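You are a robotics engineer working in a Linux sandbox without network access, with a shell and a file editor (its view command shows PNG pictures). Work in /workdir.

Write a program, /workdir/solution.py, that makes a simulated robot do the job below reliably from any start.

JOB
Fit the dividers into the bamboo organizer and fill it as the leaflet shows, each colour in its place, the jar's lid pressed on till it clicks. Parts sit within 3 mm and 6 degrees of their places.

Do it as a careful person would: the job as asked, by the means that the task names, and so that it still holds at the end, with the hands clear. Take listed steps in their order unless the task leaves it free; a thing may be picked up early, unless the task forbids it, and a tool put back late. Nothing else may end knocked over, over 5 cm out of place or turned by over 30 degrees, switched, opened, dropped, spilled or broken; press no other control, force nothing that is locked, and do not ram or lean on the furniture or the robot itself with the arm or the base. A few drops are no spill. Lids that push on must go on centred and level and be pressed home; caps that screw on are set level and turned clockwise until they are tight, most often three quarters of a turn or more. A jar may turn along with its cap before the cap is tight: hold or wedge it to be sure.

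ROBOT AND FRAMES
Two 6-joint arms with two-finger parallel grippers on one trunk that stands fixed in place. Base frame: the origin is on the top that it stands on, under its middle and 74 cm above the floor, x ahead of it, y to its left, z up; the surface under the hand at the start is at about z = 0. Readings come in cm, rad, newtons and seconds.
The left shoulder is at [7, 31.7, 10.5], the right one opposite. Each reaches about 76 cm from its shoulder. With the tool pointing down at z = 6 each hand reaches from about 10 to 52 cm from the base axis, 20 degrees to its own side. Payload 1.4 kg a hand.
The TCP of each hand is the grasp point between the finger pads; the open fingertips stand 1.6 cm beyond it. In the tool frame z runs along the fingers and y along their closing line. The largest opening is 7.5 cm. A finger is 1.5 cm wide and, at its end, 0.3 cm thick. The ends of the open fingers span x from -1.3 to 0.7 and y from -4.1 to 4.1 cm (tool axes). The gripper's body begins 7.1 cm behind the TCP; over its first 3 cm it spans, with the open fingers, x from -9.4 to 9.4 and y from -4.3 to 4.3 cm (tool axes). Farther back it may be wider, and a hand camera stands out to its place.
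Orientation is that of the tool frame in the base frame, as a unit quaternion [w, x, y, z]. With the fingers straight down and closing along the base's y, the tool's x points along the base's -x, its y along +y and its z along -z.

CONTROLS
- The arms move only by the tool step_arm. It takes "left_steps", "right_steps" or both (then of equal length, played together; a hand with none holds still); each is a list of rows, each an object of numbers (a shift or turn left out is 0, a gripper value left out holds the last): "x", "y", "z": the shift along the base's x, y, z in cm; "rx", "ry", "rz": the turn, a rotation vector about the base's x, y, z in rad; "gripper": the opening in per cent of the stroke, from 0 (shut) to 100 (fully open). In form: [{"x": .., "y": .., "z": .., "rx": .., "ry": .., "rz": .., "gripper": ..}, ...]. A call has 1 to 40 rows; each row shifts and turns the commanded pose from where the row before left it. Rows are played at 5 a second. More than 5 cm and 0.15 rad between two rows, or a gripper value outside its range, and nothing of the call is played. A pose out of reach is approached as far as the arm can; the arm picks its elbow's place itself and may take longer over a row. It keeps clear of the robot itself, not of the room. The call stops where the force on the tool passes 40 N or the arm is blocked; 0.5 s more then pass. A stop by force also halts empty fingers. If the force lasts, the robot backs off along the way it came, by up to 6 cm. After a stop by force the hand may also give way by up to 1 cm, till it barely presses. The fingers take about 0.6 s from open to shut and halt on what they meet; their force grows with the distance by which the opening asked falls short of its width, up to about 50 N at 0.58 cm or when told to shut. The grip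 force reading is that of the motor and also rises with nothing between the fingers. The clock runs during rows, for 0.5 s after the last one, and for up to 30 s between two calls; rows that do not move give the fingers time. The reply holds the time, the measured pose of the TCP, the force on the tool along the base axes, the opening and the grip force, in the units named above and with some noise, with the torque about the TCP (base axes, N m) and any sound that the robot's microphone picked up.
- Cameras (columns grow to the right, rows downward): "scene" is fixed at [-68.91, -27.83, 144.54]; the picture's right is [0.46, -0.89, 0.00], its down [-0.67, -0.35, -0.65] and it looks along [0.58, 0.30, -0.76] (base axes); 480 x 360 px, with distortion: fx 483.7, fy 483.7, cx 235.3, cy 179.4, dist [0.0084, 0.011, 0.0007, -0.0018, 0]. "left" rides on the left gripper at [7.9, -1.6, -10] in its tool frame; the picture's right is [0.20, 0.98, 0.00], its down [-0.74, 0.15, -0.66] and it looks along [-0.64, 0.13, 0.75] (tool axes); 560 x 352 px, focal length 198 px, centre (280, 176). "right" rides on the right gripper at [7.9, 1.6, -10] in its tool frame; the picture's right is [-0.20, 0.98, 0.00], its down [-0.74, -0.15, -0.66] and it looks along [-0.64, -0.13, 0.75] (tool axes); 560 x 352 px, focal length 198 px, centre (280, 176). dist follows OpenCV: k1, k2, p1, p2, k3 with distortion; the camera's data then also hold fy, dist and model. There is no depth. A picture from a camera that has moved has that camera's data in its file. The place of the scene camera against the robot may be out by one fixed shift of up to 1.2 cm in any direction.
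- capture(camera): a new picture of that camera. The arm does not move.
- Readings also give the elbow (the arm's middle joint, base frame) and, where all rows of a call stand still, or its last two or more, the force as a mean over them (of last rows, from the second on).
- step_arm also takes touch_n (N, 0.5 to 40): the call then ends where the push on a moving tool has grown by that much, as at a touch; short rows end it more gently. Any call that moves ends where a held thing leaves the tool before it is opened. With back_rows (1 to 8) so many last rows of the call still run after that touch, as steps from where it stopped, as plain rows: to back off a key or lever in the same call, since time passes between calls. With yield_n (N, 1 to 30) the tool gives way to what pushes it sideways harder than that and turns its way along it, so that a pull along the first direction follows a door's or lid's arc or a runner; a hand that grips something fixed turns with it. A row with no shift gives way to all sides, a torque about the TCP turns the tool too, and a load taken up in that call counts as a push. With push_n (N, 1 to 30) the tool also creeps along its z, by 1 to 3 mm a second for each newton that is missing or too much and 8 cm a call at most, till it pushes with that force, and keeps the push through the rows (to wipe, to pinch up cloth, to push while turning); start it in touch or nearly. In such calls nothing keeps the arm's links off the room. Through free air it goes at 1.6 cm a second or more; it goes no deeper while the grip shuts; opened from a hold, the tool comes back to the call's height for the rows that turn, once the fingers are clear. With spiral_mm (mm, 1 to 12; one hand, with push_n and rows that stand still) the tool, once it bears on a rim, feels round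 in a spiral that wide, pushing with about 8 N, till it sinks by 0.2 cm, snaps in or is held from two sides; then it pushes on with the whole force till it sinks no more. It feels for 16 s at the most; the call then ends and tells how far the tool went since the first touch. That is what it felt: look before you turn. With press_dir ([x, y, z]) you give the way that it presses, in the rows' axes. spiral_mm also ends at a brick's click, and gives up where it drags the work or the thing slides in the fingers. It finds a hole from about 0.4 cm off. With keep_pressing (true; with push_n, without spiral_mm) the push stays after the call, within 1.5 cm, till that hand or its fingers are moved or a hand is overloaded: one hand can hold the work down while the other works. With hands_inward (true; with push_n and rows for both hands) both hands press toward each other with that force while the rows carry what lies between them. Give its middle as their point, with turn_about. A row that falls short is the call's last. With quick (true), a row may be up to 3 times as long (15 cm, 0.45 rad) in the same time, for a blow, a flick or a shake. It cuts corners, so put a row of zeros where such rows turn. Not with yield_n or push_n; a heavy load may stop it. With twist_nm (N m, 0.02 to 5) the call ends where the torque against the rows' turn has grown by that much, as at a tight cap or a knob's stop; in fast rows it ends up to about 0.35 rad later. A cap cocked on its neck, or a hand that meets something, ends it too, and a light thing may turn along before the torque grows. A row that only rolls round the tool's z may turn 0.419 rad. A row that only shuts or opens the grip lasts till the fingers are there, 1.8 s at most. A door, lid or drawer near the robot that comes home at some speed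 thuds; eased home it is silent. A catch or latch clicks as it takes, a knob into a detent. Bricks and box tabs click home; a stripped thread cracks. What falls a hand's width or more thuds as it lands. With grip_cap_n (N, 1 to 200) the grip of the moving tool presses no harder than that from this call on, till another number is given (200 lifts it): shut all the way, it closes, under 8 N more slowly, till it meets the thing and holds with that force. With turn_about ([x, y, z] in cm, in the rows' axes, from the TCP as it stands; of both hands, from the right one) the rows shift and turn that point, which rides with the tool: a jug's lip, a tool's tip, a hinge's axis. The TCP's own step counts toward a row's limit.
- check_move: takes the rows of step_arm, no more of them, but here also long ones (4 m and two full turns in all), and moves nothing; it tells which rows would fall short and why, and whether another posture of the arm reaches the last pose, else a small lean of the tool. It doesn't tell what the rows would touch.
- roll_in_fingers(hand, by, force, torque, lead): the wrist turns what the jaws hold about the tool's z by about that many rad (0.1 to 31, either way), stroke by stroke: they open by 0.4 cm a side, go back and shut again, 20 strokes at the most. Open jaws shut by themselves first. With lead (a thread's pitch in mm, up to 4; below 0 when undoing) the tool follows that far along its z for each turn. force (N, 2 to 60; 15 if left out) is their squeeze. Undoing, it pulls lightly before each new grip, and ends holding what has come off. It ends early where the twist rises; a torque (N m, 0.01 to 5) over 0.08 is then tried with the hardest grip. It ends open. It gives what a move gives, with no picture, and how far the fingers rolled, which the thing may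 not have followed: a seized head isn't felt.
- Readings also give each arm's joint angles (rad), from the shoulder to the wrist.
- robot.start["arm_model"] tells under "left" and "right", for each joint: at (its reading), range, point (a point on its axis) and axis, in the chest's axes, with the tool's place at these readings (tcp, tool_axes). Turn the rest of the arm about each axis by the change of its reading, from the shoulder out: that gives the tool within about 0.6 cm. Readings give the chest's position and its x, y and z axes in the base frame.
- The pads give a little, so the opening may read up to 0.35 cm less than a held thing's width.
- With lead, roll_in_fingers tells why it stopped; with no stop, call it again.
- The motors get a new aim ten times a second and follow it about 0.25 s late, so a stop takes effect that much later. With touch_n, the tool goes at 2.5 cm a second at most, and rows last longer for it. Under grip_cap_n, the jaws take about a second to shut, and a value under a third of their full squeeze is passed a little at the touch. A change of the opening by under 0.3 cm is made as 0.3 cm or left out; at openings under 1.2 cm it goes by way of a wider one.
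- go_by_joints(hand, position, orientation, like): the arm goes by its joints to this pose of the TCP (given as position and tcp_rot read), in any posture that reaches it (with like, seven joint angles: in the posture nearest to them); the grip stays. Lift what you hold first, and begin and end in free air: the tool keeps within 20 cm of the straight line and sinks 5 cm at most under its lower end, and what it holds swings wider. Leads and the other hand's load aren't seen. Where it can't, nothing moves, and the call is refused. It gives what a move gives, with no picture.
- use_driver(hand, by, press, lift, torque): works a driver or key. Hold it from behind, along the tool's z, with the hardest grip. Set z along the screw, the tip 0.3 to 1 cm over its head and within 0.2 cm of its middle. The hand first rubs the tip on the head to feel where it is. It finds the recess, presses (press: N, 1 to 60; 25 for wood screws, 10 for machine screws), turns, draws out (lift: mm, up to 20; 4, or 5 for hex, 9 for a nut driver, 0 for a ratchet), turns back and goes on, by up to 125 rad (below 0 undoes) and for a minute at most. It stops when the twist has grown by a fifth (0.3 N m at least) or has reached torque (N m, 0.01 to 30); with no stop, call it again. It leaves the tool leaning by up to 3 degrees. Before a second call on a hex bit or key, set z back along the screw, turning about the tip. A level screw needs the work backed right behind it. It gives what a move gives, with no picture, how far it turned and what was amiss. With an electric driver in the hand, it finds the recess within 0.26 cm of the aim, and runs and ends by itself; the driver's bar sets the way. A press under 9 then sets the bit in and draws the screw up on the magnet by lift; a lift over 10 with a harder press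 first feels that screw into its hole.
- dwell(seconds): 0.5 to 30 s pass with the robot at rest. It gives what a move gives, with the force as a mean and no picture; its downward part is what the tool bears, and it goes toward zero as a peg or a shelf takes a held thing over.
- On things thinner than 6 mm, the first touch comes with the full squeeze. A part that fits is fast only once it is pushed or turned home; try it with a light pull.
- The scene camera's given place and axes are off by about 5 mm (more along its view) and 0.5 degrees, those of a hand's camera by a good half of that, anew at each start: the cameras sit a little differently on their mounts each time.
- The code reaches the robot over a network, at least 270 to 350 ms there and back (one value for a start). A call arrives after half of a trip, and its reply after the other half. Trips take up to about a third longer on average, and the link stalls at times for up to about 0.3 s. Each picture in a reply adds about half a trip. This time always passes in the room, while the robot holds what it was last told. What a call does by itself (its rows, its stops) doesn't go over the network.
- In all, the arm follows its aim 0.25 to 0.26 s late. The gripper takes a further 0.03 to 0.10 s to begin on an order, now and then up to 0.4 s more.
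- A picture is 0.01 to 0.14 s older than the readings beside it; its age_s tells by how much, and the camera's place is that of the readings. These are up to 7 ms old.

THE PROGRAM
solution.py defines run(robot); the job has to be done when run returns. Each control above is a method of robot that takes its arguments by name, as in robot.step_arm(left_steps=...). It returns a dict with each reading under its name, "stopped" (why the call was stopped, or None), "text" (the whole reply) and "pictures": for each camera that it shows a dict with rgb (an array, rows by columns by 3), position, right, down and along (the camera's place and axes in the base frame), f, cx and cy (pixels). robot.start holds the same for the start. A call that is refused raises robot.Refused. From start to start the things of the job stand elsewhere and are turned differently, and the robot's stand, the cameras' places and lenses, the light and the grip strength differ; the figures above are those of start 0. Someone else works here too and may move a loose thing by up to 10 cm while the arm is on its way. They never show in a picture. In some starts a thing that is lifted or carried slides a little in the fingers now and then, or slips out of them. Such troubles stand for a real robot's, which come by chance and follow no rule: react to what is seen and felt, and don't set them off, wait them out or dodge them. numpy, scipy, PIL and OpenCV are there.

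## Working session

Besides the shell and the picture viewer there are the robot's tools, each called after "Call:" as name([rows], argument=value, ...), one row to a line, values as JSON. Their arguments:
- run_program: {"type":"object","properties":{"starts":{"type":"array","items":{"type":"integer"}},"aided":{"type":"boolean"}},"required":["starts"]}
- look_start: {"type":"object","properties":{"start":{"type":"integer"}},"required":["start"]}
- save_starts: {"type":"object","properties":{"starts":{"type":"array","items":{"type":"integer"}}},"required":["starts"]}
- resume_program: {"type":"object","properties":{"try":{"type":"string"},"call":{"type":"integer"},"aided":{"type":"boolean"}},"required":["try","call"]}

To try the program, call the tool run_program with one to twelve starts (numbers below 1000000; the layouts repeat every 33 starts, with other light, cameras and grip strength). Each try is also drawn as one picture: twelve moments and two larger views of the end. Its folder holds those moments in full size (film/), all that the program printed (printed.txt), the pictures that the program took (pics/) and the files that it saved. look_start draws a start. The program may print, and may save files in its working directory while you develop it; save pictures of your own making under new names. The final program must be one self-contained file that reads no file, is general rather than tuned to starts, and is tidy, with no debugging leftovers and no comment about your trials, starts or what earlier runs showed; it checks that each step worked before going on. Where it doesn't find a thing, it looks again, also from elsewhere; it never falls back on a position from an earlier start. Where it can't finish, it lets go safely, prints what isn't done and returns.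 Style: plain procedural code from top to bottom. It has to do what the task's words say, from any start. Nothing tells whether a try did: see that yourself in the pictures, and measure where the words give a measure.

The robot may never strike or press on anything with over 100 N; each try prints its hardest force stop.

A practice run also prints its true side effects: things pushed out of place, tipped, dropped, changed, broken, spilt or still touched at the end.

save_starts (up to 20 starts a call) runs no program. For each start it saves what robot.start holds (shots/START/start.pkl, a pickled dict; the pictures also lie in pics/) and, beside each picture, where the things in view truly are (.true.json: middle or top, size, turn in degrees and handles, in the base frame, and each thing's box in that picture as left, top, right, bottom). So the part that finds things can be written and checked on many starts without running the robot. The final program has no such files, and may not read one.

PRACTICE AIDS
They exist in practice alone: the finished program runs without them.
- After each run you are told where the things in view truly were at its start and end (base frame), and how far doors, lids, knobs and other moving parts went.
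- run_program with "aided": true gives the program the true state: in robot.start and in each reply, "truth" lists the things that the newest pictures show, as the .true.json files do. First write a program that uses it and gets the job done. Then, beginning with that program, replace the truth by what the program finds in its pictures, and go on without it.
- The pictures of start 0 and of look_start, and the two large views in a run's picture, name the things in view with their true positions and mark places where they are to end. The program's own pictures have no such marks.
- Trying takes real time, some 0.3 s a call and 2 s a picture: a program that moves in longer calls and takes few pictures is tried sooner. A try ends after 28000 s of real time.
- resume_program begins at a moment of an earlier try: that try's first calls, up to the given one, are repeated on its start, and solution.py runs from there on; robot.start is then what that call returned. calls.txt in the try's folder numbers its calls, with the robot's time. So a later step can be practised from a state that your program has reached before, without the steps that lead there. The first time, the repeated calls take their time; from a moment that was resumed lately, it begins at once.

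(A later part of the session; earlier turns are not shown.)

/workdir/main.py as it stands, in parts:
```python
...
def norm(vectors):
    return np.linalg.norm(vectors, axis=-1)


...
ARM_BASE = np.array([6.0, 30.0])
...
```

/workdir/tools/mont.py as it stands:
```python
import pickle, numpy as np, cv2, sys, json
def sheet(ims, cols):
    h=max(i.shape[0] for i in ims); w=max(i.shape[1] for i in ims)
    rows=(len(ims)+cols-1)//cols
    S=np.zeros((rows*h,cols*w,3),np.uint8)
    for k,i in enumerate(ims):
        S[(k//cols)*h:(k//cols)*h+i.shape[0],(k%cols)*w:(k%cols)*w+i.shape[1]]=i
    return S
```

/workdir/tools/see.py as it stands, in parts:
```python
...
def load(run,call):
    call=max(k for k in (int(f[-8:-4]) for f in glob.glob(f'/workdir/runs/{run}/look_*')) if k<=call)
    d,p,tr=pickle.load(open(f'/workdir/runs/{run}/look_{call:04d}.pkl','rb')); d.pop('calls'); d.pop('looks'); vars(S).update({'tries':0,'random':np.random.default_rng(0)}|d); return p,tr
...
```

```bash
cd /workdir; cat src/b_shapes.py src/f_ways.py; cat tools/fake.py tools/x_shift.py
```

```text
# ---------------------------------------------------------------- shapes

def solid(corners, colour):
    """A convex solid with its faces, and its edges as two ends and two face normals."""
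    corners = np.array(corners, float)
    hull = ConvexHull(corners)
    normals = hull.equations[:, :3]
    edges = [[*corners[np.delete(triangle, k)], normals[face], normals[other]]
             for face, triangle in enumerate(hull.simplices)
             for k, other in enumerate(hull.neighbors[face])
             if other > face and normals[face] @ normals[other] < 0.9999]
    return dict(corners=corners, planes=np.unique(hull.equations.round(6), axis=0),
                edges=np.array(edges), colour=colour)


def box(xs, ys, zs, colour):
    return solid([(x, y, z) for x in xs for y in ys for z in zs], colour)


def drum(profile, colour, x=0.0, y=0.0):
    """A round solid from pairs of radius and height."""
    angles = np.arange(24) * 15 * DEG
    return solid([(x + 1.005 * r * np.cos(a), y + 1.005 * r * np.sin(a), z)
                  for r, z in profile for a in angles], colour)


def between(low, high, cuts, width):
    """The stretches from low to high that cuts of this width leave."""
    ends = [low, *(cut + side * width / 2 for cut in sorted(cuts) for side in (-1, 1)), high]
    return list(zip(ends[::2], ends[1::2]))


def shape(parts):
    """Convex solids joined into one shape. Its skin is a set of points along its edges."""
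    most = max(len(part['planes']) for part in parts)
    corners = np.vstack([part['corners'] for part in parts])
    low, high = corners.min(0), corners.max(0)
    edges = np.vstack([part['edges'] for part in parts])
    skin = np.vstack([np.linspace(a, b, int(3 * norm(b - a)) + 2) for a, b in edges[:, :2]])
    skin = skin[np.unique((skin / 0.8).round(), axis=0, return_index=True)[1]]
    return SimpleNamespace(
        planes=np.array([np.resize(part['planes'], (most, 4)) for part in parts]),
        colours=np.array([COLOUR_NAMES.index(part['colour']) for part in parts]),
        edges=edges, skin=skin, corners=corners, middle=(low + high) / 2, half=(high - low) / 2)


def organizer_shape():
    parts = [box((-10.4, 10.4), (-7.6, 7.6), (0, FLOOR), 'bamboo')]
    for side in (-1, 1):
        parts.append(box((-11, 11), (7.6 * side, 8.2 * side), (0, RIM), 'bamboo'))
        parts.append(box((10.4 * side, 11 * side), (-7.6, 7.6), (0, RIM), 'bamboo'))
        for xs in between(-10.4, 10.4, GROOVES_X if side > 0 else GROOVES_X[:2], GROOVE):
            parts.append(box(xs, (7.2 * side, 7.6 * side), (FLOOR, RIM), 'bamboo'))
        for ys in between(-7.2, 7.2, GROOVES_Y, GROOVE):
            parts.append(box((10 * side, 10.4 * side), ys, (FLOOR, RIM), 'bamboo'))
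    return shape(parts)


def divider_shape(length, notches, notched_on_top):
    whole, cut = ((0, 2), (2, 4)) if notched_on_top else ((2, 4), (0, 2))
    parts = [box((-length / 2, length / 2), (-0.2, 0.2), whole, 'brown')]
    parts += [box(xs, (-0.2, 0.2), cut, 'brown')
              for xs in between(-length / 2, length / 2, notches, NOTCH)]
    return shape(parts)


def rack_shape():
    return shape([box((-4.5, 4.5), (-8.2, 8.2), (0, SLOT_FLOOR), 'pale')] +
                 [box((-4.5, 4.5), ys, (SLOT_FLOOR, 1.7), 'pale')
                  for ys in between(-8.2, 8.2, SLOTS.values(), 0.6)])


def stand_shape():
    return shape([box((-5.4, 5.4), (-1.8, 1.8), (0, HOLE_FLOOR), 'white')] +
                 [box((-5.4, 5.4), (side * HOLE / 2, side * 1.8), (HOLE_FLOOR, 5.4), 'white')
                  for side in (-1, 1)] +
                 [box(xs, (-HOLE / 2, HOLE / 2), (HOLE_FLOOR, 5.4), 'white')
                  for xs in between(-5.4, 5.4, (-HOLE_PITCH, 0, HOLE_PITCH), HOLE)])


def polish_shape(colour):
    return shape([drum([(1.55, 0), (1.62, 3.2), (0.88, 4.47)], colour),
                  drum([(0.92, 4.47), (0.77, 8)], colour)])


def lipstick_shape(colour):
    return shape([drum([(0.94, 0), (0.94, 2.4)], 'black'),
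                  drum([(0.98, 2.4), (0.98, 7.13)], colour)])


def jar_shape():
    """The jar. The swabs in its mouth show as a pale patch without clear edges."""
    swabs = {**drum([(1.7, 6.9), (1.7, 7.01)], 'white'), 'edges': np.zeros((0, 4, 3))}
    return shape([drum([(2.5, 0), (2.5, 6.3)], 'green'), drum([(2.2, 6.3), (2.2, 7)], 'green'), swabs])


def finger_shape(side):
    """A finger, with its pad in the plane y = 0."""
    rings = [[(x, side * y, z) for x in (back, 0.72) for y in ys] for z, back, ys in
             [(1.42, -0.48, (0, 0.25)), (-1.23, -2.55, (0, 0.71)), (-6.6, -8.26, (0.69, 2.94))]]
    return shape([solid(rings[0] + rings[1], 'black'), solid(rings[1] + rings[2], 'black')])


# Mean and spread of each colour's redness, blueness and brightness against the table.
COLOURS = {
    'table': [(0.0, 0.0, -0.1), (0.03, 0.03, 0.28)],
    'white': [(0.02, -0.01, 0.4), (0.03, 0.04, 0.22)],
    'black': [(0.0, 0.01, -1.4), (0.06, 0.06, 0.33)],
    'bamboo': [(0.26, -0.49, 0.0), (0.05, 0.08, 0.4)],
    'pale': [(0.16, -0.26, -0.1), (0.04, 0.06, 0.35)],
    'brown': [(0.39, -0.42, -0.6), (0.07, 0.1, 0.3)],
    'red': [(1.03, 0.06, -0.08), (0.22, 0.07, 0.33)],
    'teal': [(-0.78, 0.03, -0.25), (0.2, 0.05, 0.33)],
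    'yellow': [(0.15, -1.05, 0.25), (0.06, 0.25, 0.33)],
    'blue': [(-0.25, 0.56, -0.12), (0.1, 0.12, 0.35)],
    'pink': [(0.56, 0.2, 0.2), (0.06, 0.06, 0.3)],
    'orange': [(0.7, -0.82, 0.2), (0.07, 0.17, 0.3)],
    'purple': [(0.38, 0.67, -0.18), (0.08, 0.13, 0.33)],
    'green': [(-0.26, -0.21, -0.15), (0.07, 0.06, 0.4)],
}
COLOUR_NAMES = list(COLOURS)
TABLE, WHITE, BLACK = 0, 1, 2
FLOOR, RIM, GROOVE, NOTCH, SLOT_FLOOR = 0.5, 4.6, 0.48, 0.5, 0.5
GROOVES_X, GROOVES_Y = (-5.8, -1.4, 4.4), (-3.0, 1.4)
HOLE, HOLE_PITCH, HOLE_FLOOR = 2.25, 3.4, 2.8
SLOTS = {'first long divider': 3.4, 'second long divider': 6.8, 'first cross divider': -3.4,
         'second cross divider': 0.0, 'short divider': -6.8}
FINGERS = ['finger -', 'finger +']
PADS = pose(-0.1, 0, 0.7)
ROBOT_PARTS = ['trunk', 'arm base', 'right hand']
DIVIDERS = list(SLOTS)
LONG_DIVIDERS, CROSS_DIVIDERS = DIVIDERS[:2], DIVIDERS[2:]
POLISHES = [colour + ' polish' for colour in ('red', 'teal', 'yellow', 'blue')]
LIPSTICKS = [colour + ' lipstick' for colour in ('pink', 'orange', 'purple')]
LOOSE_IN_CELLS = [*POLISHES, 'stand', 'jar']

SHAPES = {
    'organizer': organizer_shape(),
    'rack': rack_shape(),
    **{name: divider_shape(20.6, GROOVES_X, True) for name in LONG_DIVIDERS},
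    **{name: divider_shape(15.0, GROOVES_Y, False) for name in CROSS_DIVIDERS[:2]},
    'short divider': divider_shape(10.2, [-1.0], False),
    **{name: polish_shape(name.split()[0]) for name in POLISHES},
    **{name: lipstick_shape(name.split()[0]) for name in LIPSTICKS},
    'stand': stand_shape(),
    'jar': jar_shape(),
    'lid': shape([drum([(2.58, 0), (2.58, 1.38)], 'white')]),
    'leaflet': shape([solid([(x, y, z) for y in (-21, 21)
                             for x, z in ((0, 0), (14, 26.5), (19.3, 0))], 'white')]),
    'trunk': shape([drum([(6.5, 0), (6.5, 10)], 'black'), drum([(3.5, 10), (3.5, 60)], 'black')]),
    'arm base': shape([drum([(4.5, 0), (4.5, 13)], 'black')]),
    'right hand': shape([drum([(5, -2), (10, 6), (10, 30)], 'black')]),
    # The space from which the robot keeps its hand by itself.
    'body zone': shape([drum([(8, 0), (8, 7)], 'black', 4.8, 26.5), drum([(5, 0), (5, 17.5)], 'black', 6.9, 29.5),
                        drum([(9, 0), (2, 46)], 'black', -3.7, -1.8)]),
    'finger -': finger_shape(-1),
    'finger +': finger_shape(1),
}


# ---------------------------------------------------------------- clearance and free ways

FAR = 2.0
HAND_BALLS = np.array([(x, y, z, 2.4) for x in (-7, -1.6) for y in (-2.6, 2.6) for z in (-9.3, -13)] +
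                      [(-4.3, 0, -10, 3), (4, -1, -11, 2), (8.7, -1.7, -11, 2.1),
                       (-4.4, 0, -17, 5), (-4.4, 0, -23, 5), (-8.6, -2.9, -6.8, 1.5), (-8.6, 2.9, -6.8, 1.5)])


def skin_of(name, frame):
    """Points on a thing and on what rides with it, as balls without radius in this frame."""
    points = np.vstack([carry(relative(part, frame), SHAPES[part].skin) for part in riding_with(name)])
    return np.c_[points, np.zeros(len(points))]


def hand_balls(opening):
    """Balls that cover the hand at this opening, in the tool's frame."""
    points = np.vstack([np.vstack([SHAPES[finger].corners, SHAPES[finger].skin]) + [0, side * opening / 2, 0]
                        for finger, side in zip(FINGERS, (-1, 1))])
    return np.vstack([HAND_BALLS, np.c_[points, np.zeros(len(points))]])


def moving_balls():
    """Balls that cover the hand as it is now, and what it holds."""
    return np.vstack([hand_balls(S.opening), skin_of(S.held, 'hand')]) if S.held else hand_balls(S.opening)


def obstacles(leaving_out=None):
    left_out = riding_with(leaving_out) if leaving_out else []
    return [name for name in S.known + ROBOT_PARTS if name not in left_out]


def clearance(tools, balls, names, caution=1.5):
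    """The least gap between balls that ride with each pose and the table or these things."""
    if len(tools) * len(balls) > 300000:
        return np.hstack([clearance(some, balls, names, caution) for some in np.array_split(tools, 2)])
    points = carry(tools, balls[:, :3])
    radii = np.broadcast_to(balls[:, 3], points.shape[:-1])
    gaps = np.minimum(points[..., 2] - radii, FAR)
    low, high = (points - radii[..., None]).min(1), (points + radii[..., None]).max(1)
    for name in names:
        model, T = SHAPES[name], place_of(name)
        margin = caution if name == 'leaflet' else 0
        middle, half = carry(T, model.middle)[0], abs(T[:3, :3]) @ model.half + FAR + margin
        close = np.flatnonzero(((low < middle + half) & (high > middle - half)).all(-1))
        local = (points[close] - T[:3, 3]) @ T[:3, :3]
        outside = norm(np.maximum(abs(local - model.middle) - model.half, 0))
        rows, columns = np.nonzero(outside - radii[close] < FAR + margin)
        heights = local[rows, columns] @ model.planes[..., :3].transpose(0, 2, 1) + model.planes[:, None, :, 3]
        gap = np.maximum(heights.max(-1).min(0), np.where(outside > 0, outside, -np.inf)[rows, columns])
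        at = close[rows], columns
        gaps[at] = np.minimum(gaps[at], gap - radii[at] - margin)
    return gaps.min(1)


def joints_reaching(tools):
    """Joint readings that bring the true tool to these poses, and their room to the limits."""
    joints = joints_for(inverse(place_of('base')) @ tools @ inverse(S.frames['hand'].local))
    return joints - S.joint_error, np.minimum(room_of(joints), room_of(joints - S.joint_error))


def true_tools(joints):
    return place_of('base') @ links_of(joints + S.joint_error)[-1] @ S.frames['hand'].local


def strain(tools):
    """A cost for poses near the limits of the arm. It is infinite beyond them."""
    room = joints_reaching(tools)[1]
    return np.where(room > 0.05, 6 * np.exp(-room.clip(0) / 0.08), np.inf)


def crowding(tools, costs, balls, names):
    """The costs with a share added for small gaps. Each cost has its poses in the last axis."""
    costs, usable = costs.copy(), np.isfinite(costs)
    if usable.any():
        gaps = clearance(tools[usable].reshape(-1, 4, 4), balls, names).reshape(usable.sum(), -1).min(1)
        costs[usable] += np.where(gaps > 0.12, 6 * np.exp(-gaps.clip(0) / 0.3), np.inf)
    return costs


def shortest_way(states, weights, free):
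    """The shortest free way over the states from the first to the second one, or None."""
    gaps = norm((states[:, None] - states) * weights)
    by_way_of = np.full(gaps.shape, np.inf)
    by_way_of[0, 0], ways = 0, {}
    for _ in range(2500):
        a, b = np.unravel_index((by_way_of + 1.3 * gaps[1]).argmin(), gaps.shape)
        cost, by_way_of[a, b] = by_way_of[a, b], np.inf
        if not np.isfinite(cost):
            break
        if a == b or free(np.linspace(states[a], states[b], int(gaps[a, b] / 1.2) + 2)):
            ways[b] = ways.get(a, []) + [states[b]]
            if b == 1:
                return np.array(ways[b])
            by_way_of[b] = cost + gaps[b] + 2
            by_way_of[:, list(ways)] = np.inf
    return None


def way_to(goal, detour):
    """Joint readings on a free way for the hand, and what it holds, to this pose, or None.

    Near its ends the way may be as tight as they are. A detour gets away from the robot sooner,
    but may pass closer to things and lean the held part farther.
    """
    target, room = joints_reaching(goal)
    if room < 0.01:
        raise NoWay('a pose is out of reach')
    ends = np.array([place_of('hand'), goal])
    balls, groups = moving_balls(), (obstacles(S.held), ['body zone'])
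    end_gaps = [clearance(ends, balls, names) for names in groups]
    margins = ((0.25, 1.1), (0.25, 1.5)) if detour else ((0.3, 1.5), (0.08, 1.5))
    upright = relative(S.held, 'hand')[:3, 2] if S.held else np.zeros(3)
    lowest = (ends[:, 2, :3] @ upright).min() - (0.15 if detour else 0.02)

    def clear(tools):
        fine, distances = tools[:, 2, :3] @ upright > lowest, np.array([apart(end, tools) for end in ends])
        for names, gaps, (growth, most) in zip(groups, end_gaps, margins):
            needed = (gaps[:, None] - 0.1 + growth * distances).min(0)
            fine &= clearance(tools, balls, names) > np.minimum(needed, most)
        return fine

    states = np.array([S.joints, target])
    if clear(true_tools(np.linspace(*states, int(apart(*ends) / 1.2) + 3))).all() and not detour:
        return states
    blend = S.random.uniform(-0.6, 1.6, (900, 1)).clip(0, 1)
    joints = S.joints + blend * (target - S.joints)
    up, out, aside, swing = S.random.uniform([0, -9, -0.12, -0.1], [11, 3, 0.12, 0.45], (900, 4)).T
    tools, radial = true_tools(joints), pose(yaw=-joints[:, 0])
    places = tools[:, :3, 3] + (radial @ pose(out, 30 * aside, up))[:, :3, 3]
    tools = radial @ pose(pitch=-swing) @ inverse(radial) @ tools
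    tools[:, :3, 3] = places
    steps = np.array([1.5, 3, 5])[:, None]
    tools = np.vstack([*ends @ pose(z=-steps), *raised(ends, steps), tools])
    joints, room = joints_reaching(tools)
    reached = room > np.where(np.arange(len(tools)) < 12, 0.01, 0.08)
    joints, tools = joints[reached], tools[reached]
    states = np.vstack([states, joints[clear(tools)][:200]])
    return shortest_way(states, [35, 30, 22, 20, 18, 12], lambda line: clear(true_tools(line)).all())
from lab import *
import os
ALL=pickle.load(open('/workdir/tools/layouts.pkl','rb'))
class Fake:
    def __init__(s,start): s.start=start; s.T=read_pose(start); s.op=7.5; s.t=0; s.n=0
    def step_arm(s,left_steps,**k):
        s.n+=1
        for r in left_steps:
            st=np.array([r.get(a,0) for a in('x','y','z','rx','ry','rz')]); assert norm(st[:3])<5 and norm(st[3:])<0.15,st
            s.T=shifted(s.T,st); s.t+=.2
            if 'gripper' in r: s.op=r['gripper']*.075 or s.width
        return dict(left_position=s.T[:3,3],left_tcp_rot=np.roll(Rotation.from_matrix(s.T[:3,:3]).as_quat(),1),left_opening=s.op,left_contact_force=[0,0,0],left_gripper_force=0,stopped=None,text='click',t=s.t)
    def check_move(s,**k): return {'text':'every row is in reach'}
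def setup(n,noise=0,seed=0):
    start=pickle.load(open(f'/workdir/shots/{n}/start.pkl','rb')); T=ALL[n]; rng=np.random.default_rng(seed)
    start_estimates(start); S.robot=Fake(start); S.aim=S.reading; S.held=None; S.heard=''
    for k in LOOSE_THINGS+['leaflet']:
        e=rng.normal(size=3)*noise*(4 if k=='leaflet' else 1)
        set_frame(k,None,T[k]@pose(e[0],e[1],0,e[2]*.02),EXACT); S.known.append(k)
    S.known+=DIVIDERS; S.table=known_table()
M.look=lambda *a:SimpleNamespace(seen=set(S.known))
oc=M.close_on
def co(name,width,*a): S.robot.width=width; oc(name,width,*a)
M.close_on=co
def pol(T):
    o=T[:2,3]-ARM_BASE; az=np.arctan2(o[1],o[0]); return 'r%.0f az%.0f h%.0f'%(norm(o),az/DEG,wrap(yaw_of(T)+np.pi-az)/DEG)
def tilt(G): return np.arctan2(G[:2,2]@-G[:2,0],-G[2,2]*norm(G[:2,0]))/DEG
msg=[]
def tr(k,name,a,b):
    if k=='grip': msg.append('%s%.1f'%(name[:2],a))
    if k=='handle': msg.append('[%s %d/%d c%.0f t%.0f]'%(name[:3],*a,tilt(b)))
M.TRACE=tr
def state(): return {k:place_of(k) for k in S.known if k not in DIVIDERS or 1}
if __name__=='__main__':
  ims=[]
  for n in map(int,sys.argv[1:]) if sys.argv[1:] else range(33):
    setup(n,float(os.environ.get('N',0)),int(os.environ.get('SEED',0))); msg.clear(); t0=time.time()
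    try:
        travel(around(27,0,17,.4))
        M.arrange()
        for k,c in (('organizer',cost_of_filling),('rack',cost_of_emptying)): msg.append(pol(place_of(k))+' c%.0f'%c(place_of(k)[None])[0])
        ims.append(topview(state(),2.2,label=str(n),extra=[(carry(ALL[n][k],SHAPES[k].middle+SHAPES[k].half*np.array([[1,1,0],[1,-1,0],[-1,-1,0],[-1,1,0]])),(0,255,0)) for k in('organizer','rack')]))
        for k in PARTS:
            try: choose_grip(k)
            except Trouble: msg.append('!way '+k); M.make_way_for(k); msg.append(pol(place_of('organizer'))); choose_grip(k)
            set_frame(k,PARTS[k].home,PARTS[k].place,EXACT)
    except Trouble as e: msg.append('!!! '+str(e))
    print(n,' '.join(m for m in msg if m[0]=='[' or m[0]=='!' or ' ' in m or float(m[2:])>4),'%.0fs'%(time.time()-t0),flush=True)
  cv2.imwrite('/workdir/v/a.png',sheet(ims,7))
"""offline: plan recovery from a logged state with a fake robot"""
import fake
from fake import *
from see import load
def tr(k,name,a,b):
    if k=='grip': print('   grip',name,'%.1f'%a,b[:3,3],'tool tilt %.0f'%tilt(place_of(name)@b),pol(place_of(name)@b),'part z %.2f'%place_of(name)[2,2],flush=True)
M.TRACE=tr
for a in sys.argv[1:]:
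    run,c,name=a.split(':'); load(run,int(c)); S.tried=[]; S.held=None; print(a); t0=time.time()
    S.robot=Fake(dict(left_position=S.reading[:3,3],left_tcp_rot=np.roll(Rotation.from_matrix(S.reading[:3,:3]).as_quat(),1))); S.aim=S.reading
    try: pick_up(name); print('  ok %.0fs'%(time.time()-t0))
    except Trouble as e: print('  ',repr(e),'%.0fs'%(time.time()-t0))
```

```bash
cd /workdir; cat tools/full_dev.py; sed -n 1,200p tools/devrun.py; ls runs | tr '\n' ' '
```

```text
import sys; sys.path.insert(0,'/workdir/tools')
from devrun import *
def run(robot):
    try: M.run(Wrap(robot)); save('end'); final(robot)
    except Exception: log('CRASH',traceback.format_exc()); print('CRASH')
    log('time',time.time()-D.t0)
"""dev harness: counts calls, logs to log.txt, stores snapshots"""
import sys,pickle,os,time,traceback,copy; sys.path.insert(0,'/workdir'); sys.path.insert(0,'/workdir/tools')
os.environ['OMP_NUM_THREADS']='1'
import main as M
from main import *
np.set_printoptions(precision=2,suppress=True,linewidth=200)
D=SimpleNamespace(n=0,looks=0,truth=None,t0=time.time())
def log(*a):
    with open('log.txt','a') as f: print('%4d'%D.n,*a,file=f)
def snapshot():
    return {k:v for k,v in vars(S).items() if k not in('robot','reply')}|{'reply':{k:v for k,v in S.reply.items() if k!='pictures'},'calls':D.n,'looks':D.looks}
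def save(tag): pickle.dump(snapshot(),open(f'snap_{tag}.pkl','wb')); log('SNAP',tag)
def restore(path):
    d=pickle.load(open(path,'rb')); D.n=d.pop('calls'); D.looks=d.pop('looks'); vars(S).update(d)
class Wrap:
    def __init__(s,r): s.r=r; s.start=r.start; s.Refused=r.Refused
    def step_arm(s,**k):
        D.n+=1; r=s.r.step_arm(**k)
        if r['stopped']: log('STOP',r['stopped'])
        if 'heard' in r['text']: log('SOUND',r.get('heard'))
        return r
    def check_move(s,**k):
        D.n+=1; r=s.r.check_move(**k)
        if 'every row' not in r['text']: log('check',r['text'][28:110])
        return r
    def capture(s,**k):
        D.n+=1; r=s.r.capture(**k); D.truth=r.get('truth'); D.looks+=1
        if D.truth: watch(D.truth)
        if k['camera']=='left':
            d=snapshot(); d['covariance']=d['covariance']; p=dict(r['pictures']['left'])
            pickle.dump((d,p,D.truth),open('look_%04d.pkl'%D.n,'wb'))
        return r
def pol(T):
    o=T[:2,3]-ARM_BASE; az=np.arctan2(o[1],o[0]); return 'r%.0f az%.0f h%.0f'%(norm(o),az/DEG,wrap(yaw_of(T)+np.pi-az)/DEG)
def tilt(G): return np.arctan2(G[:2,2]@-G[:2,0],-G[2,2]*norm(G[:2,0]))/DEG
def trace(k,name,a,b):
    if k=='grip': log('grip',name,'cost %.1f'%a,b[:3,3],'tilt %.0f'%tilt(b))
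    elif k=='handle': log('handle',name,np.array(a),b[:3,3],'tilt %.0f'%tilt(b))
    elif k=='way': log('way',name,a,pol(b[0]),'->',pol(b[-1]))
    elif k in('over','start','started'): log(k,name,deg(a),b)
    elif k=='snap': log('RESULT',name,a); save(name.replace(' ','_'))
    elif k=='flip': log('flip',np.array(name))
    elif k in SHAPES or k=='fingers': pass
    elif k=='follow':
        if a and a.share<0.6: log('weak',name,'%.2f len %d'%(a.share,a.length))
    elif k=='found':
        if a[:3,3].any(): log('FOUND',name,a[:3,3],'->',place_of(name)[:3,3])
    elif k=='located': log(k,name,a[:3,3],'axis',a[:3,2],np.array(b).ravel())
    elif k=='middle': log(k,name,a,b)
    elif k=='press': log(k,'%.2f'%a,b)
    elif k=='sits': log('SITS',name,deg(a),'LOST' if b else '')
    elif k=='trouble': log('TROUBLE',name,a,'at',[f.name for f in traceback.extract_tb(a.__traceback__)][1:])
    else: log(k,name,a,b)
M.TRACE=trace
def begin(robot,snap=None):
    S.robot=Wrap(robot)
    if snap: restore(snap)
    else: start_estimates(robot.start)
def deg(t): return np.r_[t[:3],t[3:]/DEG]
def status(name):
    log('  off',deg(off_seat(name)),'lag',difference(S.aim,S.reading)[:3],'F',np.array(S.reply['left_contact_force']),'op %.2f'%S.opening,'inhand',deg(to_twist(inverse(D.grip)@relative(name,'hand'))) if S.held else '')
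def begin_at(robot,run,call,closely=()):
    """resume right after the capture of a look"""
    d,p,tr=pickle.load(open(f'/workdir/runs/{run}/look_{call:04d}.pkl','rb')); D.n=d.pop('calls'); D.looks=d.pop('looks'); vars(S).update(d)
    S.robot=SimpleNamespace(capture=lambda camera:{'pictures':{'left':p}}); look(*closely); S.robot=Wrap(robot)

NAMES={'organizer':'bamboo organizer','stand':'lipstick stand','jar':'cotton swab jar','lid':'jar lid'}
def true_name(n): return NAMES.get(n) or (' '.join(n.split()[-2:]).replace('polish','nail polish'))
D.seen={}; D.hand=None
def watch(truth):
    """log true disturbances: things that moved on the table, parts that slid in the fingers"""
    for t in truth:
        n=t['name']
        if 'divider' in n or 'centre' not in t: continue
        c=np.array(t['centre']); old=D.seen.get(n); D.seen[n]=(c,t['tilt'])
        mine=[k for k in SHAPES if true_name(k)==n]
        if old and not(mine and S.frames[mine[0]].parent) and (norm(c-old[0])>0.7 or abs(t['tilt']-old[1])>10): log('TRUE moved',n,old[0],'->',c,'tilt',t['tilt'])
    if S.held in PARTS and S.frames[S.held].parent=='hand':
        n=S.held; c=(place_of(n)@pose(z=SHAPES[n].half[2]))[:3,3]; ts=[t for t in truth if t['name']==true_name(n)]
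        if ts:
            t=min(ts,key=lambda t:norm(t['centre']-c)); e=t['centre']-c; et=t['tilt']-np.arccos(min(1,place_of(n)[2,2]))/DEG
            if abs(e[2])>0.35 or abs(et)>4: log('TRUE inhand',n,e,'tilt',t['tilt'],'(%.0f)'%et,'op',S.opening)

def final(robot):
    tr=(robot.capture(camera='scene').get('truth') or [])
    o=[t for t in tr if t['name']=='bamboo organizer']
    if not o: return
    O=pose(*o[0]['centre'][:2],0,o[0]['yaw']*DEG); out=[]
    for n,p in PARTS.items():
        P=O@(p.place if p.home=='organizer' else PARTS[p.home].place@p.place); c=carry(P,SHAPES[n].middle)[0]
        ts=[t for t in tr if t['name']==true_name(n)]
        if not ts: out.append(n[:3]+':?'); continue
        t=min(ts,key=lambda t:norm(t['centre']-c)); e=t['centre']-c
        if norm(e[:2])>0.19 or abs(e[2])>0.7 or t['tilt']>3: out.append('%s:%.2f/%.1f/%.0f'%(n[:3],norm(e[:2]),e[2],t['tilt']))
    log('FINAL',*out)
002_start1 004_start0 005_start0 006_start0 007_start1 007_start13 007_start19 007_start21 007_start35 007_start4 008_start35 009_start0 009_start1 009_start4 010_start10 010_start12 010_start14 010_start17 010_start22 010_start23 010_start29 010_start3 010_start32 010_start7 011_start0 011_start13 011_start3 012_start3 013_start0 013_start1 013_start13 013_start7 014_start0 014_start1 014_start13 014_start19 014_start3 014_start7 015_start1 016_start1 017_start1 018_start1 018_start11 018_start15 018_start19 018_start2 018_start5 018_start6 018_start9 019_start0 019_start5 020_start0 021_start35 021_start41 021_start48 021_start49 021_start51 021_start52 021_start53 021_start57 021_start58 021_start59 021_start60 021_start61 022_start52 023_start52 024_start52 025_start52 026_start0 027_start34 027_start45 027_start56 027_start86 027_start91 027_start94 028_start0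 028_start11 028_start3 028_start7 029_start0 029_start11 029_start3 029_start7 030_start36 030_start38 030_start42 030_start43 030_start47 030_start63 031_start50 031_start74 031_start75 031_start76 031_start80 031_start82 032_start113 032_start115 032_start37 032_start55 032_start68 032_start85 033_start55 034_start55 035_start55 036_start55 037_start113 037_start37 037_start39 037_start55 037_start66 037_start68 038_start40 039_start37 039_start38 039_start56 039_start66 039_start75 039_start80 040_start37 040_start38 040_start56 040_start66 040_start75 040_start80 041_start44 041_start46 041_start54 041_start81 041_start84 041_start90 042_start84 043_start62 043_start64 043_start65 043_start84 043_start92 043_start93 
```

```bash
cd /workdir; cat src/g_moves.py src/i_put.py
```

```text
# ---------------------------------------------------------------- moves

STROKE = 7.5


def row_of(step):
    return dict(zip(('x', 'y', 'z', 'rx', 'ry', 'rz'), step.tolist()))


def play(aims):
    """Lead the commanded pose through these readings."""
    rows = []
    for step in map(difference, [S.aim, *aims], aims):
        count = int(max(norm(step[:3]) / 4.5, norm(step[3:]) / 0.14)) + 1
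        rows += [row_of(step / count)] * count
    S.aim = aims[-1]
    for first in range(0, len(rows), 40):
        send(rows[first:first + 40])


def send(rows, **options):
    note_reply(S.robot.step_arm(left_steps=rows, **options))
    short = 'out of reach' in S.reply['text']
    if S.reply['stopped'] or short:
        S.aim = S.reading
    if S.reply['stopped'] or short and 'x' in rows[0]:
        raise Trouble(f"the arm stopped: {S.reply['stopped'] or 'out of reach'}")
    if S.held and not still_holds():
        raise Trouble(f'the {S.held} slipped out')


def still_holds():
    return S.opening > 0.32 * S.width


def eased(count):
    """Shares of a way that starts and ends gently."""
    return (1 - np.cos(np.linspace(0, np.pi, int(count) + 2)[1:])) / 2


def reading_for(tool):
    joints, room = joints_reaching(tool)
    if np.min(room) < -0.01:
        raise NoWay('a pose is out of reach')
    return links_of(joints)[-1]


def robot_allows(aims, first):
    """Ask the robot if it keeps clear of itself at these readings, from the first one that counts."""
    rows = [row_of(step) for step in map(difference, [S.aim, *aims], aims)]
    text = S.robot.check_move(left_steps=rows)['text']
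    return 'would meet' not in text or int(re.findall(r'\d+', text.split('(')[0])[-1]) <= first


def clear_of_body(tools):
    """Tell if the robot allows these tool poses, and the lowest of them with a little to spare."""
    lowest = tools[tools[:, 2, 3].argmin()]
    towards = [0.6 * unit(centre - lowest[:2, 3]) for centre in (ARM_BASE, np.zeros(2))]
    joints = joints_reaching(np.array([*tools, *[pose(*shift, -0.35) @ lowest for shift in towards]]))[0]
    return robot_allows(links_of(np.vstack([np.linspace(joints_for(S.aim), joints[0], 9)[1:], joints[1:]]))[-1], 7)


def slide(goal, pace=1.0):
    """Move the tool straight to a pose, by about the pace in cm a row."""
    aim = reading_for(goal)
    step = difference(S.aim, aim)
    play([shifted(S.aim, share * step) for share in eased(apart(S.aim, aim) / pace)])


def travel(goal):
    """Move the tool to a pose, on a way that keeps clear of everything."""
    for detour in (False, False, True, True, True):
        way = way_to(goal, detour)
        if way is None:
            continue
        way[0] = joints_for(S.aim)
        aims = []
        for a, b in zip(way, way[1:]):
            count = max(abs(b - a) @ [45, 35, 25, 20, 18, 8] / 3.5, abs(b - a).max() / 0.07)
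            aims += [links_of(a + share * (b - a))[-1] for share in eased((1.5 if S.held else 1) * count + 1)]
        if robot_allows(aims[::-1 - len(aims) // 40][::-1], 1):
            break
    else:
        raise NoWay('there is no free way')
    play(aims)
    if norm(difference(S.reading, S.aim)[:3]) > 0.7 and norm(S.reply['left_contact_force']) > 12:
        raise Trouble('the hand is blocked')
    S.aim = shifted(S.aim, 0.3 * difference(S.aim, S.reading))


def nudge(step):
    """Move the commanded pose on by a small shift and turn."""
    play([shifted(S.aim, share * step) for share in eased(norm(step * [1, 1, 1, 12, 12, 12]) / 0.8)])


def settle(goal, tolerance):
    """Correct the tool's pose by the readings until it is within the tolerance."""
    for _ in range(4):
        step = difference(S.reading, reading_for(goal))
        if norm(step * [1, 1, 0.6, 4, 4, 6]) < tolerance:
            return
        nudge(step)


def set_opening(opening):
    send([{'gripper': float(np.clip(100 * opening / STROKE, 0, 100))}], grip_cap_n=200)


def take_picture():
    return S.robot.capture(camera='left')['pictures']['left']


def look(*closely):
    """Take a picture and learn from it. Its view has the names of the things that were seen."""
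    if S.held:
        loosen(S.held, [0.03, 0.005, 0.03, 0.001, 0.01, 0.001], relative('hand', S.held))
    view = make_view(take_picture())
    observe(view, closely)
    return view


def around(radius, azimuth, height, tilt):
    """A tool pose given around the arm's base."""
    x, y = ARM_BASE + radius * np.array([np.cos(azimuth), np.sin(azimuth)])
    return tool_pose(x, y, height, azimuth, tilt)


def look_at(point, heading, *closely, tilt=12 * DEG):
    """Go to where the camera sees this point, about along the heading, and look."""
    headings, tilts, heights = combinations(heading + np.arange(-120, 121, 15) * DEG,
                                            np.arange(0, 49, 8) * DEG, [11, 13, 15, 17])
    tools = tool_pose(0, 0, heights, headings, tilts)
    eyes, rays = (tools @ S.mount)[:, :3, 3], tools[:, :3, :3] @ [-0.33, 0.05, 0.94]
    tools[:, :2, 3] += point[:2] - (eyes + rays * (point[2] - eyes[:, 2:]) / rays[:, 2:])[:, :2]
    costs = strain(tools) + 3 * abs(headings - heading) + 4 * abs(tilts - tilt) + 0.3 * abs(heights - 13)
    costs[clearance(tools, moving_balls(), obstacles(S.held) + ['body zone']) < 1.5] = np.inf
    if not np.isfinite(costs.min()):
        raise NoWay('a place cannot be looked at')
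    travel(tools[costs.argmin()])
    return look(*closely)


# ---------------------------------------------------------------- putting parts in

# A divider's stance is the depth of its leading end under the rim, that of its other end, and its shift forward.
# Its way into the grooves lists stances, each with the rows that lead to it and the sideways sweeps of the two ends.
LONG_WAY_IN = [((0.7, -0.8, -0.6), 4, (0, 0)),
               ((0.75, -0.6, 0.1), 3, (0, 0)),
               ((0.8, -0.5, 0.55), 24, (0.55, 0.55)),
               ((0.8, 0.2, 0.5), 5, (0, 0)),
               ((0.9, 0.6, 0.45), 20, (0, 0.55))]
CROSS_WAY_IN = [((0.6, -0.8, -0.15), 4, (0, 0)),
                ((0.65, -0.6, 0.25), 3, (0, 0)),
                ((0.8, 0.45, 0.45), 10, (0, 0.15))]
# Offsets from the seat at which a part is tried, one after the other.
TRIAL_OFFSETS = pose([0, -0.1, 0.1, 0.2, -0.2], [0, 0.1, -0.12, 0.2, -0.2])


def tool_over_seat(name, offset):
    """The tool's pose that holds the part at this offset from its seat."""
    return seat_of(name) @ offset @ S.turn @ relative('hand', name)


def off_seat(name):
    """The part's shift and turn away from its seat, along the seat's axes."""
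    offsets = inverse(seat_of(name)) @ place_of(name) @ inverse(PARTS[name].turns)
    offset = to_twist(offsets[np.trace(offsets, axis1=1, axis2=2).argmax()])
    return offset * [1, 1, 1, 1, 1, len(PARTS[name].turns) <= 2]


def turn_on_seat(name):
    return pose(yaw=yaw_of(inverse(seat_of(name)) @ place_of(name)))


def forward(name):
    """Which way along its x a divider's leading end lies."""
    return -1 if name in LONG_DIVIDERS else 1


def hovering(name):
    return np.array([-0.35, -1.75, -0.6 if name in LONG_DIVIDERS else -0.19])


def slanted(name, stances):
    """A divider's offsets from its seat in these stances."""
    leading, other, shift = stances.T
    return pose(forward(name) * shift, 0, PARTS[name].entry - (leading + other) / 2,
                pitch=forward(name) * (leading - other) / (2 * SHAPES[name].half[0]))


def stance_of(name):
    along, _, height, _, pitch, _ = off_seat(name)
    depth, slant = PARTS[name].entry - height, forward(name) * pitch * SHAPES[name].half[0]
    return np.array([depth + slant, depth - slant, forward(name) * along])


def wiggle(rows, size):
    """Offsets that sweep to and fro: lengthwise, crosswise and about the upright axis."""
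    phase = S.random.uniform(0, 100) + np.arange(rows)
    size = size * np.minimum(1, np.arange(rows)[::-1] / 2)
    return pose(size * np.sin(0.8 * phase), size * np.sin(1.13 * phase), 0, 0.08 * size * np.sin(0.61 * phase))


def choose_turn(name):
    """Choose which way round the held part goes in. A divider that has swung too far is levelled first."""
    item = PARTS[name]
    tools = seat_of(name) @ item.turns @ relative('hand', name)
    costs = cost_of_grips(tools, item.entry + 1.2, loose_for(item.width), obstacles(name))
    if costs.min() > 8 and name in DIVIDERS and norm(difference(S.grip, relative('hand', name))[3:]) > 4 * DEG:
        level(name)
        tools = seat_of(name) @ item.turns @ relative('hand', name)
        costs = cost_of_grips(tools, item.entry + 1.2, loose_for(item.width), obstacles(name))
    if not np.isfinite(costs.min()):
        gaps = clearance(tools, hand_balls(S.opening), obstacles(name))
        costs = np.where(gaps > -0.15, effort(tools, item.entry + 1.2) - 10 * gaps, np.inf)
    if not np.isfinite(costs.min()):
        raise NoWay(f'the {name} cannot be put in as it is held')
    S.turn = item.turns[(costs + 0.02 * apart(place_of('hand'), tools)).argmin()]


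def line_up(name, offset):
    """Bring the held part to just over its way in, guided by the camera."""
    item = PARTS[name]
    start = offset @ (slanted(name, hovering(name)) if name in DIVIDERS else pose(z=item.entry + 0.3))
    for height, tolerance in ((0.3, 0.2), (0, 0.1), (0, 0.07)):
        look(item.home)
        goal = tool_over_seat(name, raised(start, height))
        if S.lost & {name, item.home, 'organizer'} or apart(place_of('hand'), goal) > 4:
            raise Trouble(f'the {name} or its place has moved')
        settle(goal, tolerance)
    TRACE('over', name, off_seat(name), None)


def take_stance(name, offset, stance, rows, sweeps=(0, 0)):
    """Lead a divider to a stance, while its two ends sweep sideways."""
    shares = np.arange(1, rows + 1) / rows
    leading, other = np.outer(sweeps, np.sin(2 * np.pi * round(rows / 10) * shares))
    offsets = (offset @ slanted(name, S.stance + shares[:, None] * (stance - S.stance)) @
               pose(y=(leading + other) / 2, yaw=forward(name) * (leading - other) / (2 * SHAPES[name].half[0])))
    play(list(pose(*S.trail) @ reading_for(tool_over_seat(name, offsets))))
    S.stance = np.array(stance)
    TRACE('start', name, off_seat(name), np.r_[stance_of(name), S.reply['left_contact_force']])


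def start_in_grooves(name, offset):
    """Lower one end of a divider into its groove, push it home and let the other follow. Tells if it did.

    If an end catches, the next try starts that much farther from it.
    """
    S.stance, S.trail = hovering(name), difference(S.reading, S.aim)[:3]
    for depth in (0.2, 0.33, 0.46):
        take_stance(name, offset, hovering(name) + [depth, depth, 0], 1)
        S.trail[:2] = difference(S.reading, S.aim)[:2]
    for stance, rows, sweeps in LONG_WAY_IN if name in LONG_DIVIDERS else CROSS_WAY_IN:
        take_stance(name, offset, stance, rows, sweeps)
    if stance_of(name)[:2].sum() < 0.5 and push() > 3:
        S.lead = max(S.lead - 0.14, -0.35)
        return False
    take_stance(name, offset, (1.3, 1.35, 0.4), 8, (0, 0.3))
    # The organizer slides along with the divider, and an end that catches turns it in the fingers.
    loosen_on_table('organizer', 0.25, 0.015)
    loosen(name, [0.05, 0.005, 0.05, 0.001, 0.07, 0.001], relative('hand', name) @ PADS)
    look('organizer')
    TRACE('started', name, off_seat(name), stance_of(name))
    leading, other, _ = stance_of(name)
    if min(leading, other) < 0.36:
        S.lead = np.clip(S.lead + (0.08 if leading > other else -0.14), -0.35, 0.25)
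        return False
    in_grooves = PARTS[name].place @ pose(0.05 * forward(name), 0, off_seat(name)[2])
    hold_to(name, 'organizer', in_grooves, [0.1, 0.1, 9, 9, 9, 0.01])
    return True


def push():
    return S.reply['left_contact_force'][2]


def lower(name, offset, bottom):
    """Lower the part with a light push, wiggling it where it catches. Tells if it got down."""
    aim = height = lowest = off_seat(name)[2]
    stalls, free = 0, np.clip(push(), -1, 1)
    while stalls < 5:
        tight = stalls > 0 or name in CROSS_DIVIDERS and 1.7 < height < 2.9
        before, aim = aim, max(aim - (0.3 if tight else 0.55), height - (0.45 if stalls % 2 else 0.75), bottom - 0.3)
        rows, size = (10, 0.1 + 0.07 * stalls) if tight else (3, 0)
        offsets = offset @ pose(z=np.linspace(before, aim, rows + 1)[1:]) @ wiggle(rows, size)
        play(list(reading_for(tool_over_seat(name, offsets))))
        height = off_seat(name)[2]
        TRACE('lower', name, np.array([aim, height, stalls]), np.array(S.reply['left_contact_force']))
        if height < bottom + (0.25 if push() - free > 4 else 0.15):
            return True
        stalls = stalls + 1 if push() - free > 4 or height > lowest - 0.12 else 0
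        lowest = min(lowest, height)
    return False


def press_down(limit, way):
    """Lower the held part by this way, or until it snaps or pushes back this hard. Tells if it snapped."""
    free, lowest = np.clip(push(), -1, 1), S.reading[2, 3] - way
    for _ in range(int(way / 0.14) + 8):
        play([raised(S.aim, -0.07), raised(S.aim, -0.14)])
        TRACE('press', '', S.reading[2, 3] - lowest, np.array(S.reply['left_contact_force']))
        snapped = 'snap' in S.reply['text'] or 'click' in S.reply['text']
        if snapped or push() - free > limit or S.reading[2, 3] < lowest:
            break
    if push() - free > 6:
        play([raised(S.aim, S.reading[2, 3] + 0.1 - S.aim[2, 3])])
    return snapped


def way_to_middle(name):
    """The level shift that takes a part to the middle of its place in the organizer."""
    item = PARTS[name]
    place = item.place if item.home == 'organizer' else PARTS[item.home].place @ item.place
    return (place_of('organizer') @ place - place_of(name))[:2, 3]


def move_to_middle(name):
    """Move the held part, and what it sits in, to the middle of its place."""
    for _ in range(6):
        TRACE('middle', name, way_to_middle(name), S.reply['left_contact_force'])
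        if norm(way_to_middle(name)) < 0.05:
            return
        nudge(np.r_[way_to_middle(name), 0, 0, 0, 0])


def ease_off():
    """Raise the hand a little for as long as what it holds bears on something."""
    for _ in range(5):
        if push() > 2.5:
            play([raised(S.aim, 0.12)] * 2)


def touch_down(name):
    """Bring the held part, which hangs over its seat, down to it. The lid is pressed on."""
    home = PARTS[name].home
    look(home)
    settle(tool_over_seat(name, pose(z=0.9 if name == 'lid' else 0.15)), 0.09)
    if name == 'lid':
        S.snapped = press_down(34, off_seat(name)[2] + 0.3)
        loosen_on_table('jar', 0.2, 0.01)
        allow_for_moving('lid')
    ease_off()
    look(home)
    if name == 'lid' and S.snapped:
        hold_to('lid', 'jar', PARTS['lid'].place, [0.03, 0.03, 9, 9, 9, 9])
    move_to_middle(name)


def leave_in_place(name):
    item = PARTS[name]
    let_go()
    set_frame(name, item.home, item.place, np.repeat([0.2, 0.02], 3))
    loosen_on_table('organizer', 0.1, 0.01)
    if item.home != 'organizer':
        loosen_on_table(item.home, 0.2, 0.02)
    S.fallen.discard(name)


def goes_in(name, offset):
    """Try the held part at this offset from its seat. If it catches, lift it out again."""
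    item = PARTS[name]
    if name in DIVIDERS:
        offset = pose(forward(name) * S.lead, offset[1, 3])
    line_up(name, offset)
    if name in DIVIDERS:
        inside = start_in_grooves(name, offset) and lower(name, np.eye(4), 0)
    else:
        inside = lower(name, offset, 1.1 if name == 'lid' else 0.7)
    if not inside:
        TRACE('caught', name, off_seat(name), None)
        slide(raised(place_of('hand'), item.entry + 1.3 - off_seat(name)[2]), 0.4)
        allow_for_moving(name)
        loosen_on_table('organizer', 0.2, 0.02)
    return inside


def put_in(name):
    """Put the held part onto its seat and let go of it."""
    S.lead = 0
    for count, offset in enumerate(TRIAL_OFFSETS):
        if name in S.lost or count and (count % 3 == 0 or name not in look().seen):
            # The part's outline shows better over the place where it was taken.
            with suppress(NoWay):
                travel(raised(S.taken_from, 3.5) @ relative('hand', name))
                allow_for_moving(name)
                look()
        choose_turn(name)
        travel(tool_over_seat(name, pose(z=PARTS[name].entry + 1.2)))
        if goes_in(name, offset):
            break
    else:
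        put_aside(name)
        raise Trouble(f'the {name} does not go in')
    if name not in DIVIDERS:
        touch_down(name)
    leave_in_place(name)


def centre(name):
    """Grip a part that stands in its cell and slide it to the middle. A closed jar is held by its lid."""
    item = handle = PARTS[name]
    grips = item.grips
    if 'lid' in riding_with(name)[1:]:
        handle = PARTS['lid']
        grips = handle.place @ handle.grips
    costs = cost_of_grips(place_of(name) @ grips, 0.4, narrow_for(handle.width), obstacles()) + handle.costs[:, None]
    grasp(name, grips[cheapest_grip(name, grips, costs)], 0.15, handle.width)
    S.turn = turn_on_seat(name)
    if name == 'stand':
        S.turn = item.turns[apart(S.turn, item.turns).argmin()]
    touch_down(name)
    leave_in_place(name)
```

```bash
cd /workdir; grep -h "TRUE moved" runs/0{27,30,31,32,37,39,40,41,43}_*/log.txt | python3 -c "
import sys,re,numpy as np
for l in sys.stdin:
    m=re.match(r'\s*(\d+) TRUE moved (.*?) \[(.*?)\] -> \[(.*?)\] tilt (.*)',l)
    if not m: continue
    a=np.array(m[3].split(),float); b=np.array(m[4].split(),float)
    d=np.linalg.norm((a-b)[:2])
    if d>2.5 and abs(a[2]-b[2])<0.3 and m[2] not in('bamboo organizer',) and 'rack' not in m[2]:
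        B=np.array([7,31.7]); print(m[1],m[2],a[:2],b[:2],'d %.1f r %.0f->%.0f'%(d,np.linalg.norm(a[:2]-B),np.linalg.norm(b[:2]-B)))
"; grep -n "ARM_BASE *=" src/*.py; python3 - <<'E'
import sys; sys.path.insert(0,'/workdir/tools')
from lab import *
ALL=pickle.load(open('/workdir/tools/layouts.pkl','rb'))
import collections
R=collections.defaultdict(list)
for n in range(33):
    for k,T in ALL[n].items():
        R[k].append(norm(T[:2,3]-ARM_BASE))
for k,v in R.items(): print(k,np.sort(v).round(0))
E
```

```text
698 cotton swab jar [15.2 -4. ] [ 14.1 -13.4] d 9.5 r 37->46
836 cotton swab jar [15.5 -2.6] [ 7.6 -5.1] d 8.3 r 35->37
53 lipstick stand [25.7  3.4] [22.1  7.4] d 5.4 r 34->29
53 purple lipstick [24.9 10.2] [22.6 12.4] d 3.2 r 28->25
66 orange lipstick [41.6 -5.2] [36.3 -6.8] d 5.5 r 51->48
821 jar lid [14.4 -7.9] [ 12.6 -12.8] d 5.2 r 40->45
928 cotton swab jar [13.4 -4.7] [  5.7 -11.1] d 10.0 r 37->43
635 lipstick stand [34.9  0.7] [40.5 -7.1] d 9.6 r 42->51
598 lipstick stand [29.9  4. ] [33.   8.1] d 5.1 r 36->35
src/a_math.py:127:ARM_BASE = np.array([6.0, 30.0])
organizer [31. 32. 32. 32. 32. 32. 32. 33. 33. 33. 33. 34. 34. 35. 35. 35. 36. 36. 36. 36. 38. 39. 39. 45. 48. 49. 50. 50. 51. 51. 51. 53. 53.]
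red polish [13. 14. 15. 15. 16. 16. 16. 16. 17. 17. 17. 17. 18. 18. 19. 19. 19. 20. 21. 22. 23. 23. 23. 26. 29. 29. 33. 33. 33. 34. 34. 37. 40.]
teal polish [10. 10. 11. 12. 12. 12. 12. 13. 13. 13. 13. 13. 14. 14. 14. 15. 16. 17. 19. 20. 20. 22. 23. 23. 26. 26. 28. 28. 28. 29. 30. 30. 32.]
yellow polish [ 8. 11. 11. 13. 14. 15. 15. 15. 16. 16. 16. 16. 16. 17. 17. 17. 18. 18. 19. 20. 20. 20. 21. 22. 22. 22. 23. 25. 25. 26. 28. 33. 37.]
blue polish [13. 14. 15. 16. 16. 17. 18. 18. 19. 19. 19. 20. 20. 21. 21. 21. 22. 22. 22. 22. 22. 22. 23. 23. 23. 24. 25. 26. 26. 27. 28. 29. 38.]
stand [33. 33. 34. 34. 34. 35. 35. 35. 35. 35. 36. 36. 36. 37. 37. 37. 37. 38. 38. 39. 40. 40. 40. 40. 41. 41. 41. 42. 42. 42. 43. 43. 45.]
pink lipstick [18. 19. 19. 22. 22. 23. 24. 25. 25. 26. 26. 27. 27. 28. 28. 29. 29. 30. 31. 31. 31. 32. 33. 35. 36. 38. 38. 38. 38. 39. 43. 46. 56.]
orange lipstick [18. 21. 22. 23. 23. 24. 24. 24. 25. 26. 26. 26. 27. 27. 28. 28. 29. 29. 29. 29. 31. 31. 31. 32. 33. 35. 35. 35. 36. 37. 40. 40. 50.]
purple lipstick [16. 17. 19. 19. 21. 21. 23. 24. 24. 24. 24. 26. 26. 26. 26. 27. 27. 27. 27. 29. 29. 29. 29. 29. 30. 31. 31. 31. 32. 32. 34. 36. 40.]
jar [21. 21. 27. 28. 29. 29. 29. 29. 29. 30. 31. 32. 32. 32. 33. 33. 33. 33. 34. 34. 34. 34. 34. 34. 34. 35. 35. 35. 35. 35. 36. 42. 42.]
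lid [23. 25. 28. 31. 38. 38. 39. 40. 40. 41. 41. 42. 43. 43. 43. 43. 44. 44. 44. 44. 45. 45. 46. 46. 46. 46. 46. 47. 47. 47. 48. 49. 50.]
rack [46. 48. 49. 50. 50. 51. 51. 52. 52. 53. 54. 54. 54. 54. 55. 55. 55. 56. 56. 56. 57. 57. 59. 69. 72. 73. 73. 73. 73. 74. 75. 75. 76.]
second long divider [50. 50. 52. 53. 53. 53. 54. 55. 55. 56. 57. 58. 58. 58. 58. 59. 59. 60. 60. 60. 61. 62. 66. 72. 73. 74. 74. 75. 75. 77. 77. 78. 79.]
first long divider [48. 50. 50. 51. 51. 52. 52. 53. 53. 54. 56. 56. 56. 56. 56. 56. 57. 57. 58. 58. 58. 59. 62. 71. 73. 73. 74. 75. 75. 75. 75. 76. 77.]
second cross divider [46. 48. 49. 50. 50. 51. 51. 52. 52. 53. 54. 54. 54. 54. 55. 55. 55. 56. 56. 56. 57. 57. 59. 69. 72. 73. 73. 73. 73. 74. 75. 75. 76.]
first cross divider [43. 45. 47. 48. 49. 50. 50. 51. 51. 51. 52. 52. 52. 53. 53. 53. 54. 54. 54. 54. 55. 56. 56. 67. 72. 72. 72. 72. 72. 74. 75. 75. 76.]
short divider [41. 43. 45. 46. 47. 48. 49. 50. 50. 51. 51. 51. 51. 51. 51. 52. 52. 52. 52. 53. 54. 54. 55. 65. 70. 70. 70. 71. 71. 75. 75. 76. 77.]
leaflet [44. 46. 47. 48. 49. 50. 50. 51. 51. 53. 54. 54. 55. 55. 55. 56. 56. 56. 56. 56. 57. 57. 58. 58. 61. 63. 64. 65. 65. 66. 67. 69. 70.]
```

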